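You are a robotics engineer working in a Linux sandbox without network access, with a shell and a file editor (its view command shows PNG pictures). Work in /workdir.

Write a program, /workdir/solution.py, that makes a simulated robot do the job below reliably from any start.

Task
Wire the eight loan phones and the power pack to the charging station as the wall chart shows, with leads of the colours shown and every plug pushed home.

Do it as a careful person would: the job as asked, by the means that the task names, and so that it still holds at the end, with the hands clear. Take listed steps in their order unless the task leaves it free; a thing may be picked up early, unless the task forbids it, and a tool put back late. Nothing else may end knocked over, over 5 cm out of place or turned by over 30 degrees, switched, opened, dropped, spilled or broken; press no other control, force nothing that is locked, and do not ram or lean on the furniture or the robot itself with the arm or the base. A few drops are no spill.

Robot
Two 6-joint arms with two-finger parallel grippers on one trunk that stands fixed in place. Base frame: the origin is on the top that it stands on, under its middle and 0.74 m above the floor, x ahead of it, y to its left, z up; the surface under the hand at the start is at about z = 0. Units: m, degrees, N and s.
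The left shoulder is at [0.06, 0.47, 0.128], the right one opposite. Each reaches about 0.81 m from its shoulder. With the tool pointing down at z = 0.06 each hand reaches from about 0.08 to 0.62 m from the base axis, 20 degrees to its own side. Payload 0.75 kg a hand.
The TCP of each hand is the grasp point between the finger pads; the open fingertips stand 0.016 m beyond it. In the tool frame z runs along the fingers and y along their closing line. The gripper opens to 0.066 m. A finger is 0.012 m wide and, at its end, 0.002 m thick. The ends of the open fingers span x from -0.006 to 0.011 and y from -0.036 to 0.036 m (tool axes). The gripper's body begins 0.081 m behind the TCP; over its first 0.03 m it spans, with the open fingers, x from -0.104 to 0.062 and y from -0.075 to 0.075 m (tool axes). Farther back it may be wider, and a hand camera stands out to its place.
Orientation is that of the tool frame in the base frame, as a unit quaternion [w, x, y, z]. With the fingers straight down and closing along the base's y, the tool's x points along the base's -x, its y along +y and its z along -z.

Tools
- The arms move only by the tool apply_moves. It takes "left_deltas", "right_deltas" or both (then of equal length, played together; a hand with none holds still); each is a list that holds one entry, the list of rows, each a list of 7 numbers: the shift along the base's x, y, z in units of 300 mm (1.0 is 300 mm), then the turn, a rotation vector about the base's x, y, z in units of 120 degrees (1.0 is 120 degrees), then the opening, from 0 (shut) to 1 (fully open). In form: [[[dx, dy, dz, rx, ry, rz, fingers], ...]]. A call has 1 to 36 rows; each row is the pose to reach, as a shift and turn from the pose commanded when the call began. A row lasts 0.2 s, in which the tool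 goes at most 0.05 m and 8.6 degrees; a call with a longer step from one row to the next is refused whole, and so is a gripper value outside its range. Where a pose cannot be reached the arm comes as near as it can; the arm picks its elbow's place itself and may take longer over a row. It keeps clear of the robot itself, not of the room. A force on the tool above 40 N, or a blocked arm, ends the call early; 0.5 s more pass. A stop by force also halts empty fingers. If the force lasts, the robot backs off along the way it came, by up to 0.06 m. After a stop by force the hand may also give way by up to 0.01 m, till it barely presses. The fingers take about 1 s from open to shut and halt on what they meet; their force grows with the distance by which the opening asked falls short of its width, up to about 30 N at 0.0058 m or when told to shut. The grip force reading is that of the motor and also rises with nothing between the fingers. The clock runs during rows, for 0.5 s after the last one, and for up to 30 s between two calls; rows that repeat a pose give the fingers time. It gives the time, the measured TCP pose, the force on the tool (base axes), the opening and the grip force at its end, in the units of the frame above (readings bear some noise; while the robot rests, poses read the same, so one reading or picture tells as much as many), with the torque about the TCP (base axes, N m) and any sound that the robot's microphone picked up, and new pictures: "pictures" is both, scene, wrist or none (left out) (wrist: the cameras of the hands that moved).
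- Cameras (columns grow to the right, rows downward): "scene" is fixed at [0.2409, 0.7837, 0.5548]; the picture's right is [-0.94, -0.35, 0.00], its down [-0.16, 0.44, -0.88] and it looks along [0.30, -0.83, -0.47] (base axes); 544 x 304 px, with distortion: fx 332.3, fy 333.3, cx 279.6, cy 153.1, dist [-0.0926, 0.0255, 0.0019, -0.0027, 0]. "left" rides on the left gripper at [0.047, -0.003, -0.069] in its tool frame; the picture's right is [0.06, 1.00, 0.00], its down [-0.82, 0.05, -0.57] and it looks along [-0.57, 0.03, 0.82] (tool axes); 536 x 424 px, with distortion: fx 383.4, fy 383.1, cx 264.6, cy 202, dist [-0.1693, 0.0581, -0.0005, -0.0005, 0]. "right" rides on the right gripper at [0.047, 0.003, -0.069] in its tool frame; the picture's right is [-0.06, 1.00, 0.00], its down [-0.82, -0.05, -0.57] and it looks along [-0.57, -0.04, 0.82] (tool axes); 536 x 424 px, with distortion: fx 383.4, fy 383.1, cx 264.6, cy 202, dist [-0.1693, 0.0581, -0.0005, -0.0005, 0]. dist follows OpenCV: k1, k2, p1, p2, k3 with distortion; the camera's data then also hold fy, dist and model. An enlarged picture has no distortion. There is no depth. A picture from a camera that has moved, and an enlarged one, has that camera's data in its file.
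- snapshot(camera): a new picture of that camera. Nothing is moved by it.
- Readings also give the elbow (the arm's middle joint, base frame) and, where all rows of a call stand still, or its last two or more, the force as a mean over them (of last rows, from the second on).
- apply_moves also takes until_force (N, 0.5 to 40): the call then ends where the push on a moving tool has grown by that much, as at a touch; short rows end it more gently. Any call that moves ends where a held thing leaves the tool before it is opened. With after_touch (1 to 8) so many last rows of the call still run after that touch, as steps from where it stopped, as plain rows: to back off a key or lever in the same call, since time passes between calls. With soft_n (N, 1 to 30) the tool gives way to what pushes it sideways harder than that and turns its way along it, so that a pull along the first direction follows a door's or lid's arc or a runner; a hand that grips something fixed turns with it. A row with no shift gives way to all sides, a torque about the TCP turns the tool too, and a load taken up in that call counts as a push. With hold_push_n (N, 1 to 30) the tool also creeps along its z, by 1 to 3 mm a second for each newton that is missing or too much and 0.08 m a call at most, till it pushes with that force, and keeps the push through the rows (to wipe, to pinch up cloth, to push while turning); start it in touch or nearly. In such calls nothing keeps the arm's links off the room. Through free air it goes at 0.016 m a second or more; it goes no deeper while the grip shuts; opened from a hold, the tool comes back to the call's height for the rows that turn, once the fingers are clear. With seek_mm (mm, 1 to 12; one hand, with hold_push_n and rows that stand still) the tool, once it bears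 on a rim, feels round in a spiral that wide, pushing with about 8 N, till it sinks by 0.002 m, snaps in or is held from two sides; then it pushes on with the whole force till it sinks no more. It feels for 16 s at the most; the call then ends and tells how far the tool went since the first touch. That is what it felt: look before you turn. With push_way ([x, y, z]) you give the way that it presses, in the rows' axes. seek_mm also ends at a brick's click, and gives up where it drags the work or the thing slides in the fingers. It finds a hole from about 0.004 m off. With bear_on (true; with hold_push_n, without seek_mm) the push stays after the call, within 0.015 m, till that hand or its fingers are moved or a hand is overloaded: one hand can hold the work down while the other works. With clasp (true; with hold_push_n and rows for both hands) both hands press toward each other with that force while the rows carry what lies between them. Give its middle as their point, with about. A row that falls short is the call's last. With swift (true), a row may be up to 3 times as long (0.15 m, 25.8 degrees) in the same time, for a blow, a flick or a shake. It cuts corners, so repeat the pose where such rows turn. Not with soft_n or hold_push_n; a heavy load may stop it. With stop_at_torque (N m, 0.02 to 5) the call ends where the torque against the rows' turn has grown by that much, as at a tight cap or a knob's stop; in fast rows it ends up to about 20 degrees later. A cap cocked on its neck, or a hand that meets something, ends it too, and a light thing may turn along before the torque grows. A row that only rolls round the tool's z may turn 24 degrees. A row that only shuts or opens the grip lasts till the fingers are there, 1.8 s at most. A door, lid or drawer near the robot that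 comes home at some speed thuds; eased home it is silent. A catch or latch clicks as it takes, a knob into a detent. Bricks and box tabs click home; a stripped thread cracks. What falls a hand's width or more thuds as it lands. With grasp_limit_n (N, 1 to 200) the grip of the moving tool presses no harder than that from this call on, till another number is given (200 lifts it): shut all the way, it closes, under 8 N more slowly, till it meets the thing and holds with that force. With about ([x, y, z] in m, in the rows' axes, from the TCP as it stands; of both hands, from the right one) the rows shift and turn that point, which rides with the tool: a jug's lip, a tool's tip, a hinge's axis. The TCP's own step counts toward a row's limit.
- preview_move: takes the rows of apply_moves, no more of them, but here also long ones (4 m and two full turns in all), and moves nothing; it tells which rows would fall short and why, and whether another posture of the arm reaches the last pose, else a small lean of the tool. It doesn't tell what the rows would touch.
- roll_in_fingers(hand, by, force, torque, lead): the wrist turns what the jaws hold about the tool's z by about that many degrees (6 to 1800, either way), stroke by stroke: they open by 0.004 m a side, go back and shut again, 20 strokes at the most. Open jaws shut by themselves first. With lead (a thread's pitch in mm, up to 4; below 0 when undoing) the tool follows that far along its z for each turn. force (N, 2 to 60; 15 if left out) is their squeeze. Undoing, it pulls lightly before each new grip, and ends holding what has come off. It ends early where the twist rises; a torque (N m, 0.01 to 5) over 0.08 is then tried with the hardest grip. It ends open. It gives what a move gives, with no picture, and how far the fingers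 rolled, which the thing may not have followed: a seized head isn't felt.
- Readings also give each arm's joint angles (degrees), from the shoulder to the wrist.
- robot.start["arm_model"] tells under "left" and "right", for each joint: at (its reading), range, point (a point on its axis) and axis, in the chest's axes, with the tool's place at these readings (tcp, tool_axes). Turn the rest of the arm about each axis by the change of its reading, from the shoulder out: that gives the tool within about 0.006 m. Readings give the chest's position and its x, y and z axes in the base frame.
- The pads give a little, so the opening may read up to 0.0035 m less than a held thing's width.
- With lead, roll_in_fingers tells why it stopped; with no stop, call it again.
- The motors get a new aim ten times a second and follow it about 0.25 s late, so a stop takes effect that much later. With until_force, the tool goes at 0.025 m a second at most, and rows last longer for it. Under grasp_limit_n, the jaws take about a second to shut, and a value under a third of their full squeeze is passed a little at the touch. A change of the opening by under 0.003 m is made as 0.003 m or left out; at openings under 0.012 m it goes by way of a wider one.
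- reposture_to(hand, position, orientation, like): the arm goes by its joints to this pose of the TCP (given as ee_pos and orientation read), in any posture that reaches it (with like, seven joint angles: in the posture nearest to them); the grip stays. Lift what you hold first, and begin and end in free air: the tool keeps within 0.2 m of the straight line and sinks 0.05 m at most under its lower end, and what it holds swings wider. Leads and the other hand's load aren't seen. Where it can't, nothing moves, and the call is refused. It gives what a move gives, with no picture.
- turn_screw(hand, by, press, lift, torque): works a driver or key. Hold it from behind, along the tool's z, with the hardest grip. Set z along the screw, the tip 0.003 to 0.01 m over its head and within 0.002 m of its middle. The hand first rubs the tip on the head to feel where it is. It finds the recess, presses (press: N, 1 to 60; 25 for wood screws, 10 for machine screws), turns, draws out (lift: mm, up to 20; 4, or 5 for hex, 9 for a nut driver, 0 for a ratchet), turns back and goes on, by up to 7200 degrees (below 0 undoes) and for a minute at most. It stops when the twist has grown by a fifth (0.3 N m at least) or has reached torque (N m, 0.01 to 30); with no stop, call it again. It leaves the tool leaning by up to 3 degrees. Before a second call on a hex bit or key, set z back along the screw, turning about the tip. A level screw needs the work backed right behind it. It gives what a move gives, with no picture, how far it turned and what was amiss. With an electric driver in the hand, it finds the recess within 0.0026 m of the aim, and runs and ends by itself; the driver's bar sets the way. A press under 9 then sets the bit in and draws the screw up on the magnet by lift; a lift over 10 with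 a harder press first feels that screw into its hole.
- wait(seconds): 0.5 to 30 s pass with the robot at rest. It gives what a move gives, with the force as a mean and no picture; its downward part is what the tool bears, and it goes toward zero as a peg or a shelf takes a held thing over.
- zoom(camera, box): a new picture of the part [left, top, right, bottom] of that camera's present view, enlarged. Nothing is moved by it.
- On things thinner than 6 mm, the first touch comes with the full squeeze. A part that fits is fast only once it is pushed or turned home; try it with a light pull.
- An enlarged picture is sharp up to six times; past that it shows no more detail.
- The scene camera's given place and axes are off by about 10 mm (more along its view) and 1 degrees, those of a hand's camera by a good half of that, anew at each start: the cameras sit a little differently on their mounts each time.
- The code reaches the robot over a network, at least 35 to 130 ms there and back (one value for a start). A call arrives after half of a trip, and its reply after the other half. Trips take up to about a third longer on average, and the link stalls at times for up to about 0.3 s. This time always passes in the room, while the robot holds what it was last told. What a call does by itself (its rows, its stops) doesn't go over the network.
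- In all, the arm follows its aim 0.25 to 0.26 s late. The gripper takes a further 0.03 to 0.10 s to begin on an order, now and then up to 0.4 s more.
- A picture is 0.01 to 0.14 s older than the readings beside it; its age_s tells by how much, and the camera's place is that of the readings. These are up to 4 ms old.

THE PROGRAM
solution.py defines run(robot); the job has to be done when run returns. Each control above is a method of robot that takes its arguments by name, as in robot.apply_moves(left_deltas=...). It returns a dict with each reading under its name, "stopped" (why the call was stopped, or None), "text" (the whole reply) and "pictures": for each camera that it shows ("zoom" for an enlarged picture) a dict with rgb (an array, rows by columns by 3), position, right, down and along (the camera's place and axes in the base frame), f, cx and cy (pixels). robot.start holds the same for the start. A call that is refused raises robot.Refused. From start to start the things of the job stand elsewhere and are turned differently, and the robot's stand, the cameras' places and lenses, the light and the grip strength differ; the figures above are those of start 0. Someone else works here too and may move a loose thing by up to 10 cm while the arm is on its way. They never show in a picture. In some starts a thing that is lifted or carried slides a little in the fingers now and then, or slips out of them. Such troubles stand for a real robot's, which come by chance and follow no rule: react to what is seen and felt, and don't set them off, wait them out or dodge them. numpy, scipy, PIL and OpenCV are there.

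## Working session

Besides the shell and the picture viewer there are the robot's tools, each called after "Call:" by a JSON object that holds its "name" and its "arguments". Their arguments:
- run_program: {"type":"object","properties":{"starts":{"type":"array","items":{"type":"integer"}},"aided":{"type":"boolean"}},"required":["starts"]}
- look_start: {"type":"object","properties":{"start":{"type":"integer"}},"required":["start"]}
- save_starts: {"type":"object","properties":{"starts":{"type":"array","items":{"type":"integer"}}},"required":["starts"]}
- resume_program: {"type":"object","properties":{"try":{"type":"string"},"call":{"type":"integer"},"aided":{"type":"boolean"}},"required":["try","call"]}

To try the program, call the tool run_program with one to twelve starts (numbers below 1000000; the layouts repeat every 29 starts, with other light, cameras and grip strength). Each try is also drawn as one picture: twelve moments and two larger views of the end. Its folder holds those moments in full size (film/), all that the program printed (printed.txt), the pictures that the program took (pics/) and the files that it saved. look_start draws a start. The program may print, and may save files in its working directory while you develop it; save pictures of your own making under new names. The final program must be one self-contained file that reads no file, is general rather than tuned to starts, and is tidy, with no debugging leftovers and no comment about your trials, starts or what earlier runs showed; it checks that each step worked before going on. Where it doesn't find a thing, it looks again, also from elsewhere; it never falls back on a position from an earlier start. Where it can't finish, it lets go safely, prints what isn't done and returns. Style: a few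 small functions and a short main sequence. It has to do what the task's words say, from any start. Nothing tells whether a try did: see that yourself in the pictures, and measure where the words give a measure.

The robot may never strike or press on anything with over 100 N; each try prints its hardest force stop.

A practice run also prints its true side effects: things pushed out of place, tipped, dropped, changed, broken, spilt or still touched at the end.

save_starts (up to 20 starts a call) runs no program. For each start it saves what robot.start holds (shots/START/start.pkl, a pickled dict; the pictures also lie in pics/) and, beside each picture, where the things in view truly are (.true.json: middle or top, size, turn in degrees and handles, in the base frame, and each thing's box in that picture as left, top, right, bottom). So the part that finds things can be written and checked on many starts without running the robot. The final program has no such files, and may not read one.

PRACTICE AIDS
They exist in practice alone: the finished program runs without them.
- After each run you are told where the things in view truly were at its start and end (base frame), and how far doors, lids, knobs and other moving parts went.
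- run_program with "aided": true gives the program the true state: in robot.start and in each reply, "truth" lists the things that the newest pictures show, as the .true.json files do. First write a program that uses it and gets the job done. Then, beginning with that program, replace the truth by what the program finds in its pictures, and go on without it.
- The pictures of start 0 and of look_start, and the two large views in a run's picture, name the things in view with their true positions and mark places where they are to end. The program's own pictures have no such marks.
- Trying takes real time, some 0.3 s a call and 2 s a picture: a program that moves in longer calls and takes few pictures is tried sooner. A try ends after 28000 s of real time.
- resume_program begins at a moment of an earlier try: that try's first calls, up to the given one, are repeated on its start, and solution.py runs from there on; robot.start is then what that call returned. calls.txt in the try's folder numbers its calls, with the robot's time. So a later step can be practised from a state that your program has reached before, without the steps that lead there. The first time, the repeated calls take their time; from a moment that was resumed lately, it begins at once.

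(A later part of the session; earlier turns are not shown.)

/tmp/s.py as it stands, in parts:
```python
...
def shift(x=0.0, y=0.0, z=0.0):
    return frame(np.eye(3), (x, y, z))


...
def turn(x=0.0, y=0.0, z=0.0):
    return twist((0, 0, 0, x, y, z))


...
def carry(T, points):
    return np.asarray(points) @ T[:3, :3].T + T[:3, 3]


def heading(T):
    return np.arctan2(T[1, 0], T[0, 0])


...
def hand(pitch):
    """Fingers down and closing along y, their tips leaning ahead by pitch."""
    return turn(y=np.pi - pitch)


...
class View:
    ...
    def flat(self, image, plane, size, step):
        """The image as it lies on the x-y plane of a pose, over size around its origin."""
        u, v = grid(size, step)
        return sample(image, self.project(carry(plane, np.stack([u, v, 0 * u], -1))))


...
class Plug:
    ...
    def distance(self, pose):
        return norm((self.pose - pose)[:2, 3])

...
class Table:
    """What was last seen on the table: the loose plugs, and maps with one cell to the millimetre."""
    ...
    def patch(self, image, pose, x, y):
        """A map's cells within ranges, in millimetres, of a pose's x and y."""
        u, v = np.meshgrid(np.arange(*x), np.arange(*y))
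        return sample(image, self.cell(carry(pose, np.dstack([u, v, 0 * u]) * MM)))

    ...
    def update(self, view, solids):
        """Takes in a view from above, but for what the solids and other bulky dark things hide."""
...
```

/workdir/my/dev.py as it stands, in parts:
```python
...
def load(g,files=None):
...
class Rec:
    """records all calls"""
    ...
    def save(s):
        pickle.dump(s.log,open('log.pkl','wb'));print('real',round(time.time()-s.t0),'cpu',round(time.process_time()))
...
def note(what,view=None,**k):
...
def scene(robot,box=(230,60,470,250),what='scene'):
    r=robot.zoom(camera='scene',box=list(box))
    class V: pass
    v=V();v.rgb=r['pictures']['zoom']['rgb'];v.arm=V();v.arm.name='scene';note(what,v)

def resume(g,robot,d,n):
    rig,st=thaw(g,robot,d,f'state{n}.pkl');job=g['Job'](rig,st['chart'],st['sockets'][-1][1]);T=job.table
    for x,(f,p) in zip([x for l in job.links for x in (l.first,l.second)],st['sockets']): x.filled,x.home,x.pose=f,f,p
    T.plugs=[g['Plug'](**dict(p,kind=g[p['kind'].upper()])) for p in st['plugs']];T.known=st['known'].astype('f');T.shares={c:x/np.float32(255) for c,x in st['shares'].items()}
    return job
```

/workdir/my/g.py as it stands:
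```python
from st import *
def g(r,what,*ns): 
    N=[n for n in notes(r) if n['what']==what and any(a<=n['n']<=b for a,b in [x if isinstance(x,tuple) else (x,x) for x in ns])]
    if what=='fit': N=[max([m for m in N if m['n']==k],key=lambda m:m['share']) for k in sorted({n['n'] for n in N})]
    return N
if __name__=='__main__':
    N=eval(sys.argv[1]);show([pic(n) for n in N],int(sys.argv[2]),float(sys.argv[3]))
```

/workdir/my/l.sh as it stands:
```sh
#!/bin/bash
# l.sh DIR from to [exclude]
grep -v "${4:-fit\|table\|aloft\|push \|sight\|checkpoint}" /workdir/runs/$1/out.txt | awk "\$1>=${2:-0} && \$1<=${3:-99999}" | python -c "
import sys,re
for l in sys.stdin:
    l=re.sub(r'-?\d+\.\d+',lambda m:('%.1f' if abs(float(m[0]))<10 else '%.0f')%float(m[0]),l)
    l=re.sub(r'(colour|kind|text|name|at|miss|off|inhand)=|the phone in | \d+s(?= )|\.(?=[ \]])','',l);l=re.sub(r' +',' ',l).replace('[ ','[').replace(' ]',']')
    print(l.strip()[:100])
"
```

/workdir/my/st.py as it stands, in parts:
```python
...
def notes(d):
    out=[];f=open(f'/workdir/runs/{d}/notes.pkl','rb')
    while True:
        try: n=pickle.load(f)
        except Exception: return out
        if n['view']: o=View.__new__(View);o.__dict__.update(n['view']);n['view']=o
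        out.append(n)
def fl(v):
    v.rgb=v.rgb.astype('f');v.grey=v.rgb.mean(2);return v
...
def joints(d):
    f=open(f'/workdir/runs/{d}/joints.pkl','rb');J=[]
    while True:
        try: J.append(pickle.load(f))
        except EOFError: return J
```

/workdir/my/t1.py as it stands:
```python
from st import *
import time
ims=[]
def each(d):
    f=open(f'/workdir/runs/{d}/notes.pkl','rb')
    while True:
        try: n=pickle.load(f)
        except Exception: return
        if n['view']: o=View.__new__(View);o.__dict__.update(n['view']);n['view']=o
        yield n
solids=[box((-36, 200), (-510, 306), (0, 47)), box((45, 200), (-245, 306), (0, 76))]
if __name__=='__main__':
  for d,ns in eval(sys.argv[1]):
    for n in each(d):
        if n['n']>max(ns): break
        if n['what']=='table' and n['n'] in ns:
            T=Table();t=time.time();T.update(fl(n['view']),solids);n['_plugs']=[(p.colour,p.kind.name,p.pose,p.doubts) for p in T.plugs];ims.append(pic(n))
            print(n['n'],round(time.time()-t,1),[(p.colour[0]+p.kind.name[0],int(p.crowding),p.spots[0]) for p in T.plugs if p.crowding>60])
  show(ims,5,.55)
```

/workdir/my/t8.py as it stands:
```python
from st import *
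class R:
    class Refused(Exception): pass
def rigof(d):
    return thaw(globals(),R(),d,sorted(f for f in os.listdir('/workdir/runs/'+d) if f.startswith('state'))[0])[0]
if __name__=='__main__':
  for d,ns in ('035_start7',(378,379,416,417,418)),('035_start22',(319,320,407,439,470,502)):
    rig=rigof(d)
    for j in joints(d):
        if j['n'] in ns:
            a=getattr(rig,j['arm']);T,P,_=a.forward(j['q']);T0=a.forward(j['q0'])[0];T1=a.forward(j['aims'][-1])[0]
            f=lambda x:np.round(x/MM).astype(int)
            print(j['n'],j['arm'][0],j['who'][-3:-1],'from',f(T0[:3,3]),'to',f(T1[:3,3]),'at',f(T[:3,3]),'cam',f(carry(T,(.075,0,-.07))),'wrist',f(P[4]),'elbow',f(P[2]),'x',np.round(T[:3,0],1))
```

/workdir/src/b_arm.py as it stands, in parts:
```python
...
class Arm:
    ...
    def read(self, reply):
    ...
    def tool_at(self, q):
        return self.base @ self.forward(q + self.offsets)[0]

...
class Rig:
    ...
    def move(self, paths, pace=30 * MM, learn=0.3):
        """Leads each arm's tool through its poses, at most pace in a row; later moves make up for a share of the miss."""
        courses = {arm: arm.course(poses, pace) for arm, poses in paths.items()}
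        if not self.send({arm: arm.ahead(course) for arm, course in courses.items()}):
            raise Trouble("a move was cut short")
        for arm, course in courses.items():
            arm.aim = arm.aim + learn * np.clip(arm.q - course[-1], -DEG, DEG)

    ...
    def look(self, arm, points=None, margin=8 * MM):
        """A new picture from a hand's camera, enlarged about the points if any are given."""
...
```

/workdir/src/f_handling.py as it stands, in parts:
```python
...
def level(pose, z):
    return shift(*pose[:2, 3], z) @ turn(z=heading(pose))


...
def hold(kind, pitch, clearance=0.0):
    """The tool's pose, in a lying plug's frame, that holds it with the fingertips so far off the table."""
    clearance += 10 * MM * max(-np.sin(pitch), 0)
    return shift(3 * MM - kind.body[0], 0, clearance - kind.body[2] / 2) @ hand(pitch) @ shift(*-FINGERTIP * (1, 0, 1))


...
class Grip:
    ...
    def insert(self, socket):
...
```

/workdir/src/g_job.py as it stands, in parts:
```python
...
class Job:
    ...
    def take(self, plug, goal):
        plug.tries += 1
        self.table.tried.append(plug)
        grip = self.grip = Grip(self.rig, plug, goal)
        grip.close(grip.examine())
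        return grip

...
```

View /workdir/my/m.png

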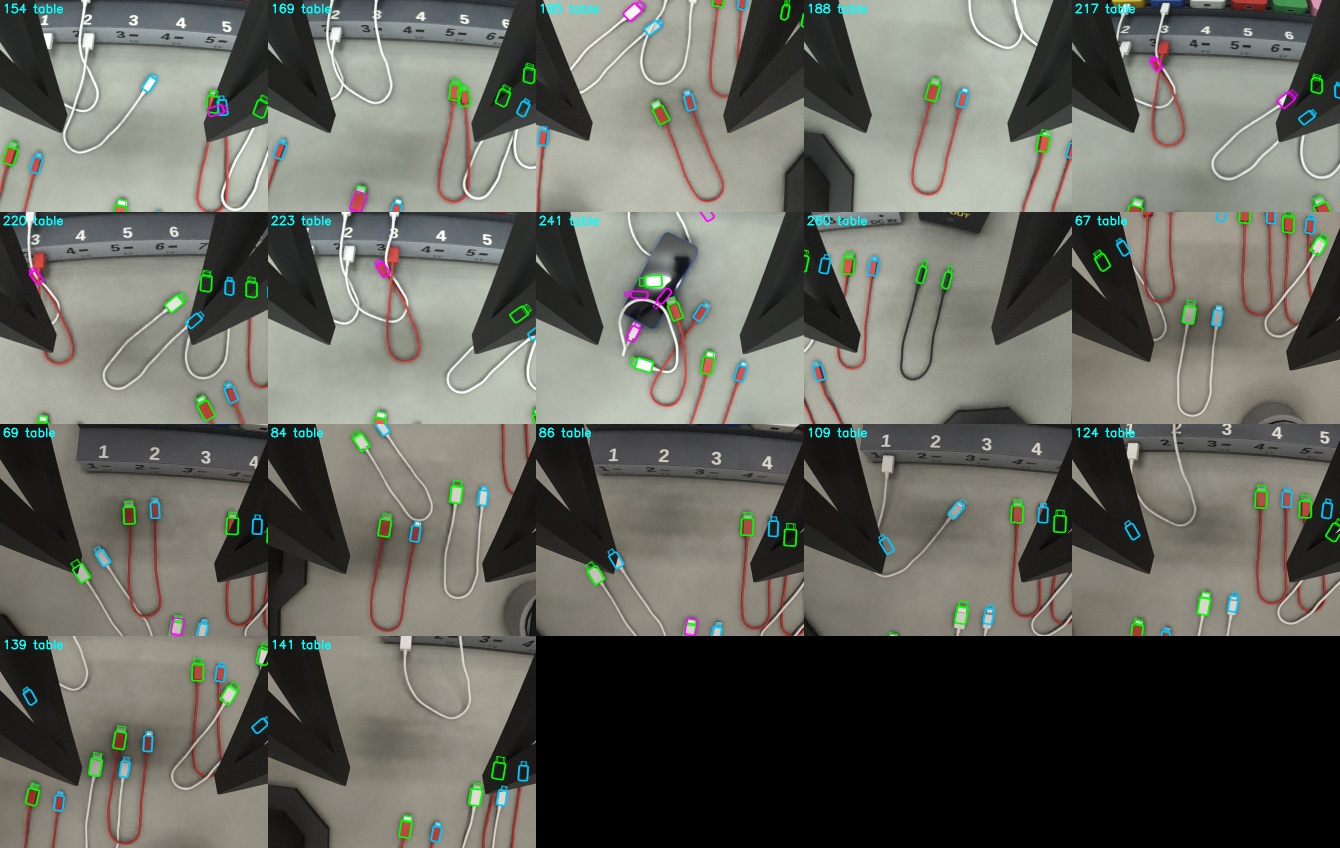

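```bash
cd /workdir/my; bash l.sh 037_start25 190 212 "fit\|table\|checkpoint\|first\|down\|push "; cat dev.py; sed -n 192,200p ../runs/037_start25/calls.txt; ls ../runs/037_start25/ | tr '\n' ' '
```

```text
190 lies [-181 316 4.1 0.5 5.3 -9.6] pitch=22 arm=left crowding=11
192 grasp width=15 [2.5 0 0.4] lean=25
196 aloft tilt=20 yaw=-0.0
200 sight slip=[0.1 0.2 -0.2 0.0 -1.2 -0.3] port=[0 0.4 0.2] score=0.9
201 peck aside=(0, 0) aim=[0.8 -0.0] [0.7 1.8 -0.3] force=[-11 4.8 5.3]
204 sight slip=[-0.1 0.2 -0.0 -0 -0.1 0.6] port=[0 0.3 -0.1] score=0.9
205 peck aside=(0, 0) aim=[-0.2 0.2] [0.8 -2 0.6] force=[-11 4 4.6]
208 sight slip=[0.0 -0.0 0 0.1 -0.0 -0.1] port=[0 0.3 0.1] score=0.9
209 peck aside=(0, -1) aim=[0.9 -1.2] [2.4 0.5 -1.8] force=[-9.4 6.1 1.8]
211 reply heard: snap
211 SEATED port 3
import sys,glob,pickle,time,os,traceback
import numpy as np
def load(g,files=None):
    for f in files or sorted(glob.glob('/workdir/src/*.py')):
        exec(compile(open(f).read(),f,'exec'),g)
    send=g['Rig'].send
    def logged(self,aims,**k):
        before={a:(a.q,a.aim) for a in aims};ok=send(self,aims,**k)
        if CUR.get('robot'):
            with open('joints.pkl','ab') as f:
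                for a in aims: pickle.dump(dict(arm=a.name,q0=before[a][0],aim0=before[a][1],aims=np.array(aims[a]),q=a.q,strain=a.strain,ok=ok,J=a.jacobian(a.q)[1],sag=a.sag(a.q),who=[x.name for x in traceback.extract_stack()[-4:-1]],n=len(CUR['robot'].log)-1+CUR.get('n0',0),k=k),f)
        return ok
    g['Rig'].send=logged
    np.set_printoptions(precision=2,suppress=True,linewidth=200)
class Rec:
    """records all calls"""
    def __init__(s,robot): s.r=robot;s.start=robot.start;s.Refused=robot.Refused;s.log=[('start',{},robot.start)];s.t0=time.time();CUR['robot']=s
    def __getattr__(s,n):
        def f(**k):
            if len(s.log)>CUR.get('calls',1100): raise RuntimeError('too many calls')
            t=time.time();r=getattr(s.r,n)(**k);r["real"]=time.time()-t;s.log.append((n,k,{a:b for a,b in r.items() if a!='pictures'}))
            odd=[l for l in r['text'].split('\n') if not l.startswith(('left_','right_','chest','time_s','left joints','right joints','stops so far','hardest press')) and 'times; it has' not in l and l.strip() and l.strip()!='taken']
            if odd: note('   reply',None,text=' | '.join(odd)[:300])
            return r
        return f
    def save(s):
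        pickle.dump(s.log,open('log.pkl','wb'));print('real',round(time.time()-s.t0),'cpu',round(time.process_time()))
class Replay:
    class Refused(Exception): pass
    def __init__(s,f): s.log=pickle.load(open(f,'rb'));s.start=s.log[0][2];s.i=0
    def __getattr__(s,n):
        def f(**k):
            s.i+=1;assert s.log[s.i][0]==n,(s.i,n,s.log[s.i][0]);return s.log[s.i][2]
        return f
def keep(views,name='views.pkl',**more):
    pickle.dump(dict(views=[dict(v.__dict__,arm=v.arm.name,rgb=v.rgb.astype('uint8'),grey=None) for v in views],**more),open(name,'wb'))
def freeze(rig,name='state.pkl',**more):
    arms=[]
    for a in rig.arms:
        d=dict(a.__dict__)
        d['sight']={k:v for k,v in d['sight'].__dict__.items() if k in('focal','centre','lens')}
        arms.append(d)
    n=len(rig.robot.log)-1+getattr(rig,'n0',0)
    pickle.dump(dict(arms=arms,n=n,**more),open(name,'wb'))
def thaw(g,robot,d,name='state.pkl'):
    st=pickle.load(open(f'/workdir/runs/{d}/{name}','rb'))
    rig=g['Rig'].__new__(g['Rig']);rig.robot=robot;rig.heard=set();rig.n0=CUR['n0']=st['n'];arms=[]
    for x in st['arms']:
        a=g['Arm'].__new__(g['Arm']);a.__dict__.update(x);arms.append(a)
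        v=g['View'].__new__(g['View']);v.__dict__.update(a.sight);v.grey=np.zeros((424,536));a.sight=v
    rig.arms=rig.left,rig.right=tuple(arms)
    return rig,st
NOTES=[];U=np.repeat([.001,np.pi/180],3);CUR={}
def note(what,view=None,**k):
    r=CUR.get('robot');n=len(r.log)-1+CUR.get('n0',0) if r else 0
    t=next((x[2]['time_s'] for x in r.log[::-1] if 'time_s' in x[2]),0) if r else 0
    if what=='checkpoint':
        job=k.pop('_job');T=job.table;k['call']=n
        freeze(job.rig,f'state{n}.pkl',chart=[(i+1,int(l.second.name[-1]),l.first.colour) for i,l in enumerate(job.links[:8])],sockets=[(x.filled,x.pose) for l in job.links for x in (l.first,l.second)],
               plugs=[dict(p.__dict__,kind=p.kind.name) for p in T.plugs],known=T.known.astype(bool),shares={c:(x*255).astype('B') for c,x in T.shares.items()})
    v=None if view is None or not r else dict(view.__dict__,arm=view.arm.name,rgb=view.rgb.astype('uint8'),grey=None)
    if r:
        with open('notes.pkl','ab') as f: pickle.dump(dict(k,what=what,view=v,n=n,time=t),f)
        with open('out.txt','a') as f: print('%d %.0fs'%(n,t),what,*[f'{a}={np.round(b,2) if isinstance(b,(float,np.floating)) else b}' for a,b in k.items() if not a.startswith('_') and np.size(b)<13] ,file=f) if True else 0
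    if what=='TROUBLE':
        CUR['troubles']=CUR.get('troubles',0)+1
        if CUR['troubles']>=CUR.get("limit",12): raise RuntimeError('too many troubles')

def scene(robot,box=(230,60,470,250),what='scene'):
    r=robot.zoom(camera='scene',box=list(box))
    class V: pass
    v=V();v.rgb=r['pictures']['zoom']['rgb'];v.arm=V();v.arm.name='scene';note(what,v)

def resume(g,robot,d,n):
    rig,st=thaw(g,robot,d,f'state{n}.pkl');job=g['Job'](rig,st['chart'],st['sockets'][-1][1]);T=job.table
    for x,(f,p) in zip([x for l in job.links for x in (l.first,l.second)],st['sockets']): x.filled,x.home,x.pose=f,f,p
    T.plugs=[g['Plug'](**dict(p,kind=g[p['kind'].upper()])) for p in st['plugs']];T.known=st['known'].astype('f');T.shares={c:x/np.float32(255) for c,x in st['shares'].items()}
    return job
192 350.6 s apply_moves
193 351.8 s apply_moves
194 355.6 s apply_moves
195 359.2 s apply_moves
196 362.5 s apply_moves
197 365.8 s apply_moves
198 368.1 s apply_moves
199 369.2 s apply_moves
200 369.4 s zoom
calls.txt film film.png joints.pkl log.pkl notes.pkl out.txt pics printed.txt solution.py state117.pkl state166.pkl state257.pkl state279.pkl state304.pkl state330.pkl state354.pkl state37.pkl state395.pkl state419.pkl state442.pkl state465.pkl state490.pkl state513.pkl state547.pkl state573.pkl 
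```

```bash
cd /workdir/my; cat > t14.py <<'E'
from t8 import *
d=sys.argv[1];a0,b0=int(sys.argv[2]),int(sys.argv[3]);st=int(sys.argv[4]) if len(sys.argv)>4 else 2
rig=rigof(d)
f=lambda x:np.round(np.array(x)).astype(int)
for j in joints(d):
    if a0<=j['n']<=b0:
        a=getattr(rig,j['arm']);last=None
        for q in list(j['aims'][::-st][::-1]):
            P=a.tool_at(q)@inv(hold(WIDE,24*DEG))
            if last is not None and norm(q-last)<1e-3: continue
            last=q
            print(j['n'],f(q/DEG),f(P[:3,3]/MM),'yaw,dip,roll',f(np.array([heading(P),dip(P),np.arcsin(P[2,1])])/DEG))
E
python t14.py 037_start25 193 198 3
```

```text
193 [ 61 -11 141 -25  40  71] [-180  315   41] yaw,dip,roll [-10   4  -1]
196 [ 62 -15 139 -24  44  70] [-181  315   66] yaw,dip,roll [-10   2  -1]
196 [ 64 -23 132 -23  58  66] [-182  316  139] yaw,dip,roll [-11  -1  -1]
196 [ 64 -24 120 -22  71  61] [-176  313  203] yaw,dip,roll [-10  -1   0]
196 [ 62 -21 104 -21  82  54] [-159  302  273] yaw,dip,roll [-10  -1   1]
196 [ 60 -17  91 -20  90  50] [-148  295  319] yaw,dip,roll [-10  -1   0]
196 [ 67  -9  84 -25  92  54] [-150  248  321] yaw,dip,roll [-11  -3   4]
196 [ 74   5  70 -33  96  59] [-152  180  324] yaw,dip,roll [-10  -9   7]
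196 [ 80  19  53 -41 100  65] [-155  112  327] yaw,dip,roll [ -6 -16   6]
196 [ 80  27  40 -49  98  69] [-132   76  347] yaw,dip,roll [  1 -25  -1]
196 [ 75  30  45 -56  87  70] [-63  67 332] yaw,dip,roll [  0 -35   1]
196 [ 71  31  47 -61  80  70] [-19  67 336] yaw,dip,roll [ -1 -41   1]
197 [ 69  34  41 -54  83  66] [-14  67 318] yaw,dip,roll [  0 -34   1]
197 [ 65  32  42 -37  87  61] [-22  81 278] yaw,dip,roll [ -1 -17   0]
197 [ 64  24  62 -27  81  66] [-58 101 211] yaw,dip,roll [-1 -5  0]
197 [ 64  26  74 -25  71  72] [-72 106 120] yaw,dip,roll [ 0 -1  2]
197 [ 64  30  83 -26  60  77] [-71 110  48] yaw,dip,roll [ 0 -1  1]
198 [ 63  31  82 -27  59  77] [-60 105  43] yaw,dip,roll [ 0 -1  1]
198 [ 60  35  80 -27  56  75] [-38 106  20] yaw,dip,roll [ 0 -1  1]
198 [ 58  28  88 -28  52  75] [-33 137  37] yaw,dip,roll [ 0 -2 -1]
```

```bash
cd /workdir/my; cat > /tmp/z.py <<'E'
import sys;sys.path.insert(0,'/workdir/my')
from t1 import *
ims=[]
for d,ns,box in ('037_start25',(217,223),(150,20,330,320)),('037_start8',(161,165),(120,20,330,320)):
    for n in each(d):
        if n['n']>max(ns): break
        if n['what']=='table' and n['n'] in ns:
            x0,y0,x1,y1=box if n['n'] in(223,165) else (100,20,280,320)
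            ims.append(cv2.resize(n['view'].rgb[::-1,::-1][y0:y1,x0:x1],None,fx=2,fy=2,interpolation=cv2.INTER_CUBIC))
cv2.imwrite('m.png',np.hstack(ims)[...,::-1])
E
python /tmp/z.py
```

```text
(no output)
```

View /workdir/my/m.png

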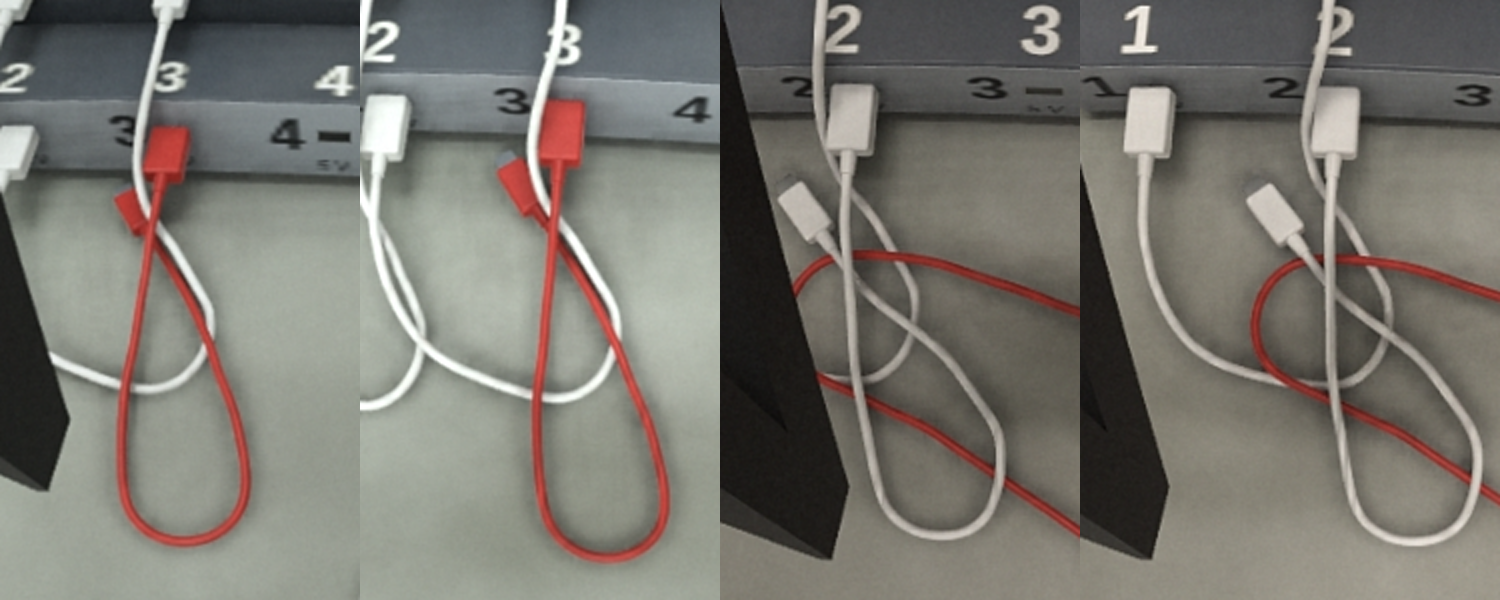

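```bash
cd /workdir/my; X="fit\|table\|push \|sight\|checkpoint\|first\|down\|peck\|check\|pull\|aloft\|snap\|landed"; grep -h "out of reach" ../runs/037*/out.txt | sed 's/ reply text=//; s/hand out of reach, approached as far as the arm can//' | cut -c1-150; for s in 17 23; do bash l.sh 037_start$s 440 492 "$X" | grep -B1 -A1 "out of reach" | grep lies; bash l.sh 037_start$s 300 440 "$X" | grep "PARK black"; done; echo; bash l.sh 037_start22 330 456 "$X"; echo;  bash l.sh 037_start14 225 380 "$X"; python g.py "g('037_start22','table',(450,455))[-1:]+g('037_start22','table',(570,590))[-1:]+g('037_start14','table',(270,288))[-2:]+g('037_start14','fit',(285,289))[:1]+g('037_start14','table',(295,325))[-3:]+g('037_start23','table',(80,86))[-1:]+g('037_start23','fit',86)[:1]" 5 .5
```

```text
409 749s   left : row 16 (row 16: the arm can't take that pose from this posture; short by 0.005 m and 1.0 degrees)
133 221s   left : row 1 (row 1: the arm would meet the robot's body; short by 0.004 m and 1.0 degrees)
460 854s   right : row 11 (row 11: the arm would meet the robot's body; short by 0.007 m and 0.0 degrees)
487 892s   right : row 11 (row 11: the arm would meet the robot's body; short by 0.006 m and 0.0 degrees)
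459 lies [-86 -373 4.8 0.3 -2.1 -44] pitch=22 arm=right crowding=2.9
486 lies [-86 -373 5.0 -2.5 -3.4 -45] pitch=22 arm=right crowding=2.9
384 PARK black barrel [-180 -135 5.0 0 0 4.6] cost=439 awkward=0
411 PARK black barrel [-180 -270 5.0 0 0 4.6] cost=147 awkward=0

344 SEATED port 5
352 lies [-65 -113 2.9 0.3 1.0 -35] pitch=22 arm=right crowding=24
354 grasp width=11 [3.2 0 1.4] lean=23
360 SEATED bay 4
370 lies [-65 -224 3.5 -0.0 0.6 -6.9] pitch=22 arm=right crowding=11
372 grasp width=15 [4.0 0 2.3] lean=23
382 SEATED port 6
390 lies [-63 -172 2.9 0.2 0.9 -35] pitch=22 arm=right crowding=25
392 grasp width=11 [3.6 0 1.5] lean=23
398 SEATED bay 7
406 lies [-180 -122 3.9 0.6 8.9 -8.2] pitch=11 arm=right crowding=4.1
408 grasp width=15 [3.0 0 -2.3] lean=14
408 REGRIP
408 PARK white wide [-90 -210 4.4 0 0 4.6] cost=542 awkward=0
423 lies [-89 -211 4.3 0.8 11 -7.9] pitch=22 arm=right crowding=6.6
425 grasp width=15 [2.9 0 -2.6] lean=25
434 SEATED port 7
442 lies [-62 -239 3.2 0.4 1.3 -32] pitch=22 arm=right crowding=7.7
444 grasp width=11 [3.3 0 1.0] lean=23
449 SEATED bay 8
455 TROUBLE a plug is out of both arms' reach

225 grasp width=15 [3.5 0 -0.7] lean=25
235 SEATED port 4
243 lies [-51 -31 2.4 0.1 0.9 -28] pitch=22 arm=left crowding=0.2
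245 grasp width=12 [3.0 0 1.4] lean=23
255 SEATED bay 5
264 lies [-46 -147 4.4 0.0 1.0 -2.1] pitch=22 arm=right crowding=0.9
266 grasp width=15 [2.1 0 0.2] lean=23
266 PARK white wide [-200 -120 4.4 0 0 4.6] cost=241 awkward=0
286 lies [-133 194 4.1 -1.4 0.1 140] pitch=-11 arm=left crowding=276
289 grasp width=5.3 [-15 0 3.6] lean=-10
289 REGRIP
289 PARK red wide [-180 120 4.4 0 0 4.6] cost=279 awkward=0
292 reply heard: thud, thud | stopped in row 8 (left hand): the held thing left the tool; the comman
292 TROUBLE a move was cut short
319 lies [-63 23 3.4 1.5 4.2 -52] pitch=22 arm=left crowding=12
321 grasp width=15 [2.5 0 -0.1] lean=25
328 TROUBLE the plug has shifted in the fingers
358 lies [-71 -29 14 9.4 2.5 -7.0] pitch=22 arm=left crowding=16
360 grasp width=16 [2.9 0 -2.6] lean=25
360 REGRIP
360 PARK red wide [-90 90 4.4 0 0 4.6] cost=271 awkward=0
375 TROUBLE no red plug lies where one was seen
```

View /workdir/my/m.png

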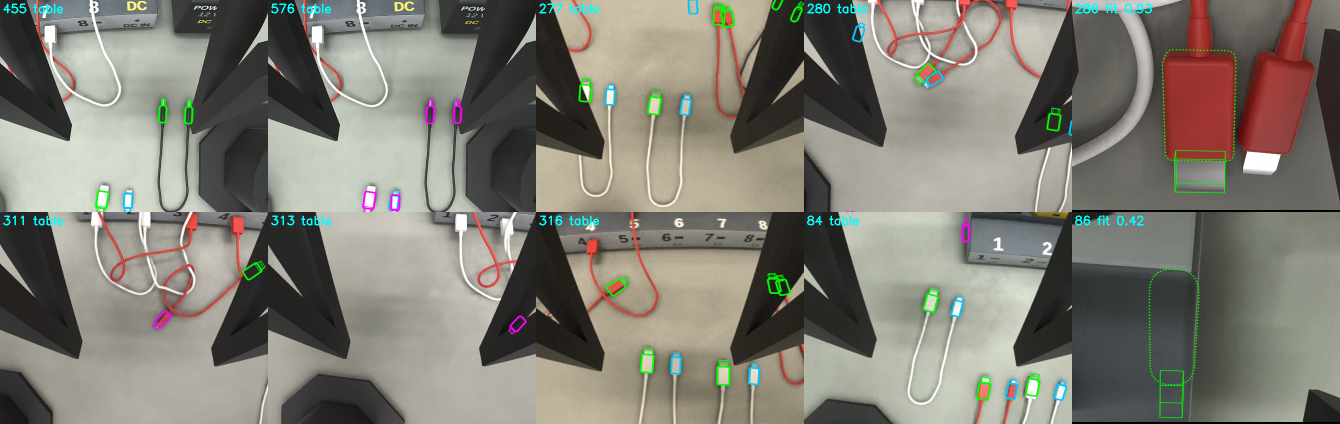

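```bash
cd /workdir/my; X="fit\|table\|push \|sight\|checkpoint\|first\|down\|peck\|check\|pull\|aloft\|snap\|landed"; bash l.sh 037_start22 576 690 "$X"; bash l.sh 037_start22 0 576 "$X" | grep PARK; echo; bash l.sh 037_start14 0 225 "$X" | grep -v grasp; bash l.sh 037_start23 455 470 "$X";  bash l.sh 037_start23 533 540 "$X"; python g.py "g('037_start14','table',(60,262))[-15:]" 5 .5
```

```text
580 lies [-278 -190 3.0 -19 1.0 167] pitch=22 arm=right crowding=1.8
582 grasp width=15 [4.7 0 -2.1] lean=25
593 TROUBLE port 8 does not show
622 lies [-99 -237 5.3 46 0.2 -174] pitch=11 arm=right crowding=98
624 grasp width=3.9 [-12 0 -0.9] lean=21
624 REGRIP
624 PARK white wide [-180 -195 4.4 0 0 4.6] cost=175 awkward=0
641 lies [-177 -199 3.9 1.9 16 -13] pitch=22 arm=right crowding=2.5
643 grasp width=15 [3.6 0 -1.4] lean=25
653 SEATED port 8
661 lies [-65 -290 3.3 0.3 1.3 -34] pitch=22 arm=right crowding=6.7
663 grasp width=11 [3.0 0 2.3] lean=24
678 SEATED bay 6
56 PARK red wide [-180 255 4.4 0 0 4.6] cost=297 awkward=0
70 PARK white wide [-180 180 4.4 0 0 4.6] cost=628 awkward=0
122 PARK red wide [-280 195 4.4 0 0 4.6] cost=943 awkward=0
139 PARK white wide [-90 150 4.4 0 0 4.6] cost=923 awkward=0
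244 PARK white wide [-250 -195 4.4 0 0 4.6] cost=808 awkward=0
309 PARK white wide [-180 -120 4.4 0 0 4.6] cost=1003 awkward=2
408 PARK white wide [-90 -210 4.4 0 0 4.6] cost=542 awkward=0

34 chart [(2, 'white', 1.0), (3, 'white', 1.0), (1, 'red', 1.0), (5, 'red', 1.0), (4, 'red', 1.0), (
37 pack [20 -359 28 0 0 -16]
54 lies [-69 242 3.6 -0.1 0.6 10.0] pitch=22 arm=left crowding=14
56 PARK red wide [-225 105 4.4 0 0 4.6] cost=621 awkward=0
69 lies [-117 128 4.3 -0.1 1.1 0.7] pitch=22 arm=left crowding=109
71 PARK white wide [-280 225 4.4 0 0 4.6] cost=439 awkward=0
86 lies [-45 339 4.0 -0.0 1.2 -12] pitch=22 arm=left crowding=12
98 SEATED port 1
106 lies [-62 170 3.2 0.3 1.4 -33] pitch=22 arm=left crowding=3.8
113 SEATED bay 2
121 lies [-45 86 3.4 0.0 0.7 1.7] pitch=22 arm=left crowding=19
123 PARK red wide [-225 60 4.4 0 0 4.6] cost=319 awkward=0
136 lies [-278 225 3.8 -1.8 19 7.0] pitch=22 arm=left crowding=8.9
147 SEATED port 2
155 lies [-17 88 3.6 -0.0 1.4 -11] pitch=22 arm=left crowding=0.0
162 SEATED bay 3
170 lies [-51 12 3.9 -0.1 0.6 7.5] pitch=22 arm=left crowding=26
181 SEATED port 3
189 lies [-63 29 3.1 0.3 0.8 -36] pitch=22 arm=left crowding=12
196 SEATED bay 1
205 lies [-70 -75 4.3 0.0 1 -2.5] pitch=22 arm=right crowding=5.7
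207 PARK white wide [-180 -15 4.4 0 0 4.6] cost=190 awkward=0
223 lies [-224 61 3.5 0.7 10 -8.0] pitch=22 arm=left crowding=9.6
457 SEATED bay 6
465 lies [-184 -300 5.0 0.0 0.2 -21] pitch=22 arm=right crowding=23
466 reply stopped in row 12 (right hand): the force on the tool passed its limit at 40 N (the readin
466 TROUBLE a move was cut short
533 reply heard: pop
534 PARK black barrel [-200 -270 5.0 0 0 4.6] cost=182 awkward=0
538 reply stopped in row 4 (right hand): the force on the tool passed its limit at 49 N (the reading
538 TROUBLE a move was cut short
540 reply stopped in row 4 (right hand): the force on the tool passed its limit at 40 N (the reading
```

View /workdir/my/m.png

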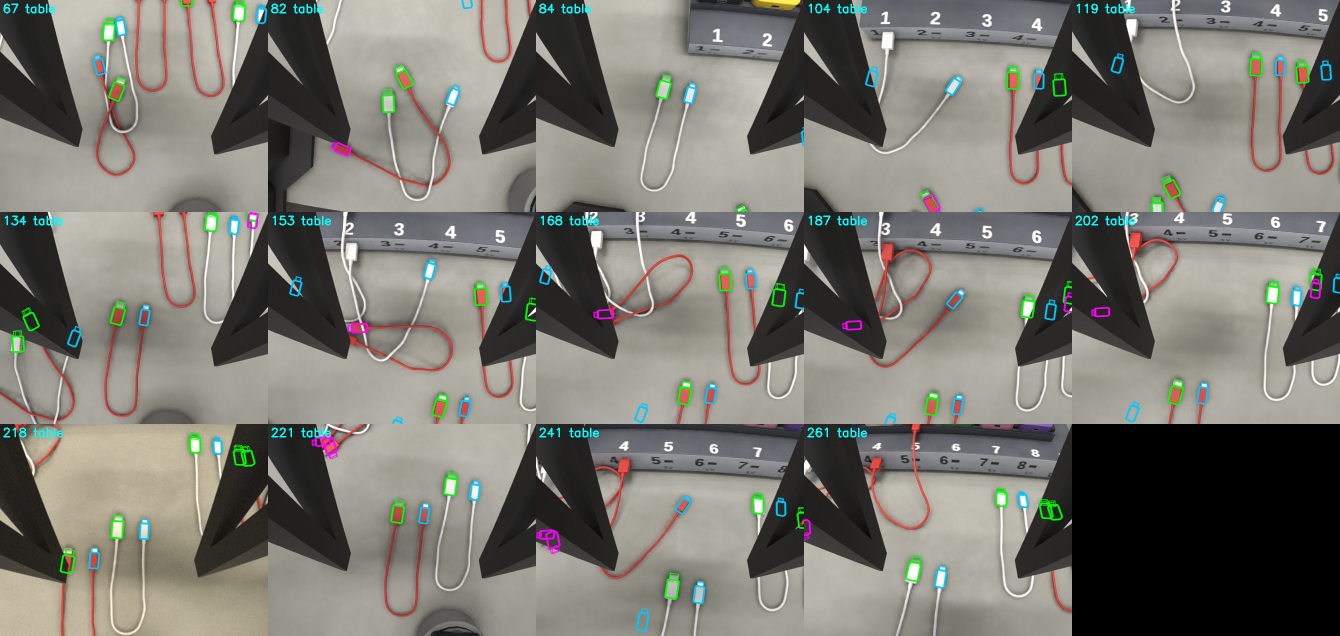

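```bash
cd /workdir/my; cat > ../solution.py <<'E'
import sys;sys.path.insert(0,'/workdir/my')
from dev import *;load(globals())
def shot(robot,rig,p,size=150):
    a=rig.left;P=carry(inv(a.base),p)
    pos=np.array([0.2409, 0.7837, 0.5548]);R=np.array([[-0.94,-0.35,0],[-0.16,0.44,-0.88],[0.30,-0.83,-0.47]]);l=R@(P-pos)
    u,v=l[:2]/l[2]*332+(280,153);w,h=size*0.9,size*0.5
    u=np.clip(u,w,544-w);v=np.clip(v,h,304-h)
    scene(robot,[int(u-w),int(v-h),int(u+w),int(v+h)])
def run(robot):
    robot=Rec(robot)
    job=resume(globals(),robot,'037_start14',37);rig=job.rig
    job.look(-0.16,0.2)
    p=min(job.table.plugs,key=lambda p:p.distance(shift(-.069,.242)))
    note('close',rig.look(rig.left,[(-.06,.25,0),(-.26,.12,0)]))
    g=job.take(p,p.pose);arm=g.arm
    other=rig.right
    rig.move({other:[shift(-0.17,-0.2,0.2)@turn(z=90*DEG)@hand(40*DEG)]})
    start=level(g.pose,0)@shift(-0.03,-0.03)
    for z in .08,.14,.2,.26,.32,.38:
        g.go([level(start,z)])
        note('close',rig.look(other))
    robot.save()
E
```

```text
(no output)
```

Call:
{"name": "resume_program", "arguments": {"try": "037_start14", "call": 37}}

```text
start 14: the program ran to its end; ended at 58 s after 21 calls; force stops 0; side effects: cs red lead a is still touched; picture: runs/038_start14/film.png
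truly, at the start (base frame, m): white lead middle [0.265, 0.375, 0.002]; wide plug middle [0.359, 0.38, 0.004], turned -100.0 degrees; narrow plug middle [0.353, 0.34, 0.004], turned -100.0 degrees; red lead middle [0.246, 0.244, 0.003]; wide plug middle [0.338, 0.277, 0.004], turned -78.0 degrees; narrow plug middle [0.335, 0.247, 0.004], turned -73.0 degrees; white lead middle [0.239, 0.197, 0.003]; wide plug middle [0.333, 0.195, 0.004], turned -102.0 degrees; narrow plug middle [0.327, 0.162, 0.004], turned -100.0 degrees; red lead middle [0.276, 0.097, 0.002]; wide plug middle [0.368, 0.124, 0.004], turned -86.0 degrees; narrow plug middle [0.37, 0.084, 0.004], turned -86.0 degrees; red lead middle [0.276, 0.012, 0.002]; wide plug middle [0.364, 0.048, 0.004], turned -80.0 degrees; narrow plug middle [0.371, 0.009, 0.004], turned -80.0 degrees; white lead middle [0.256, -0.056, 0.002]
truly, at the end (base frame, m): white lead middle [0.265, 0.375, 0.002]; wide plug middle [0.359, 0.38, 0.004], turned -100.0 degrees; narrow plug middle [0.353, 0.34, 0.004], turned -100.0 degrees; red lead middle [0.271, 0.23, 0.248]; wide plug middle [0.316, 0.242, 0.382], turned -78.0 degrees; narrow plug middle [0.303, 0.218, 0.087], turned 113.0 degrees; white lead middle [0.296, 0.196, 0.096]; wide plug middle [0.338, 0.195, 0.017], turned -110.0 degrees; narrow plug middle [0.336, 0.163, 0.016], turned -110.0 degrees; red lead middle [0.276, 0.097, 0.002]; wide plug middle [0.368, 0.124, 0.004], turned -86.0 degrees; narrow plug middle [0.37, 0.084, 0.004], turned -86.0 degrees; red lead middle [0.276, 0.012, 0.002]; wide plug middle [0.364, 0.048, 0.004], turned -80.0 degrees; narrow plug middle [0.371, 0.009, 0.004], turned -80.0 degrees; white lead middle [0.256, -0.056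, 0.002]
real 67 cpu 2
```

```bash
cd /workdir/my; python g.py "g('038_start14','close',(0,999))" 4 .7
```

```text
(no output)
```

View /workdir/my/m.png

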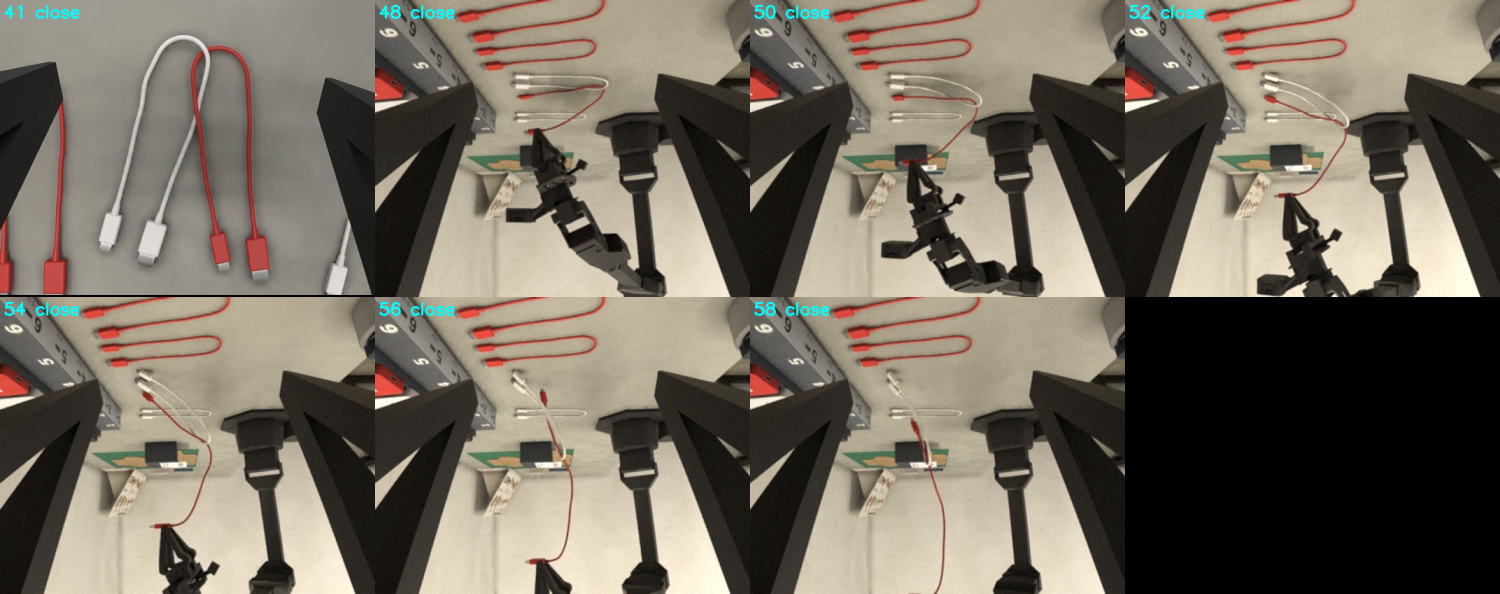

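```bash
cd /workdir/my; cat > t15.py <<'E'
from t1 import *
best={}
for d in sorted(os.listdir('/workdir/runs')):
    if int(d[:3])>=22 and os.path.exists(f'/workdir/runs/{d}/notes.pkl') and 'chart' in open(f'/workdir/runs/{d}/out.txt').read(3000): best[int(d.split('start')[1])%29]=d
print(sorted(set(range(29))-set(best)))
out={}
for s,d in sorted(best.items()):
    V=[]
    for n in each(d):
        if n['what']=='lies': break
        if n['what']=='table': V.append(fl(n['view']))
    T=Table()
    for v in V: T.update(v,solids)
    taken=sum(T.shares.values())>0.4
    lab,k=ndimage.label(cv2.dilate(taken.astype('B'),np.ones((2,2))))
    L=[int(T.patch(lab.astype('f'),p.pose,(-16,-8),(-2,3)).max()) for p in T.plugs]
    for l in set(L):
        if L.count(l)>2:
            r,c=np.nonzero(lab==l);mid=(np.array([(c.min()+c.max())/2,(r.min()+r.max())/2])-T.origin)*MM
            pl=shift(*mid,0.003)@LYING
            v=max(V,key=lambda v:(v.flat(v.grey,pl,(0.08,0.2),MM)>70).mean())
            im=np.ascontiguousarray(v.flat(v.rgb,pl,(0.13,0.23),0.0006).astype('B'));cv2.putText(im,str(s),(3,18),0,.6,(0,255,255),2);ims.append(im)
    out[s]=V
pickle.dump({s:[dict(v.__dict__,rgb=v.rgb.astype('B'),grey=None) for v in V] for s,V in out.items()},open('initial.pkl','wb'))
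while len(ims)%8: ims.append(ims[0]*0)
cv2.imwrite('m.png',np.vstack([np.hstack(ims[i:i+8]) for i in range(0,len(ims),8)])[...,::-1])
E
python t15.py
```

```text
[5, 6, 16, 20]
```

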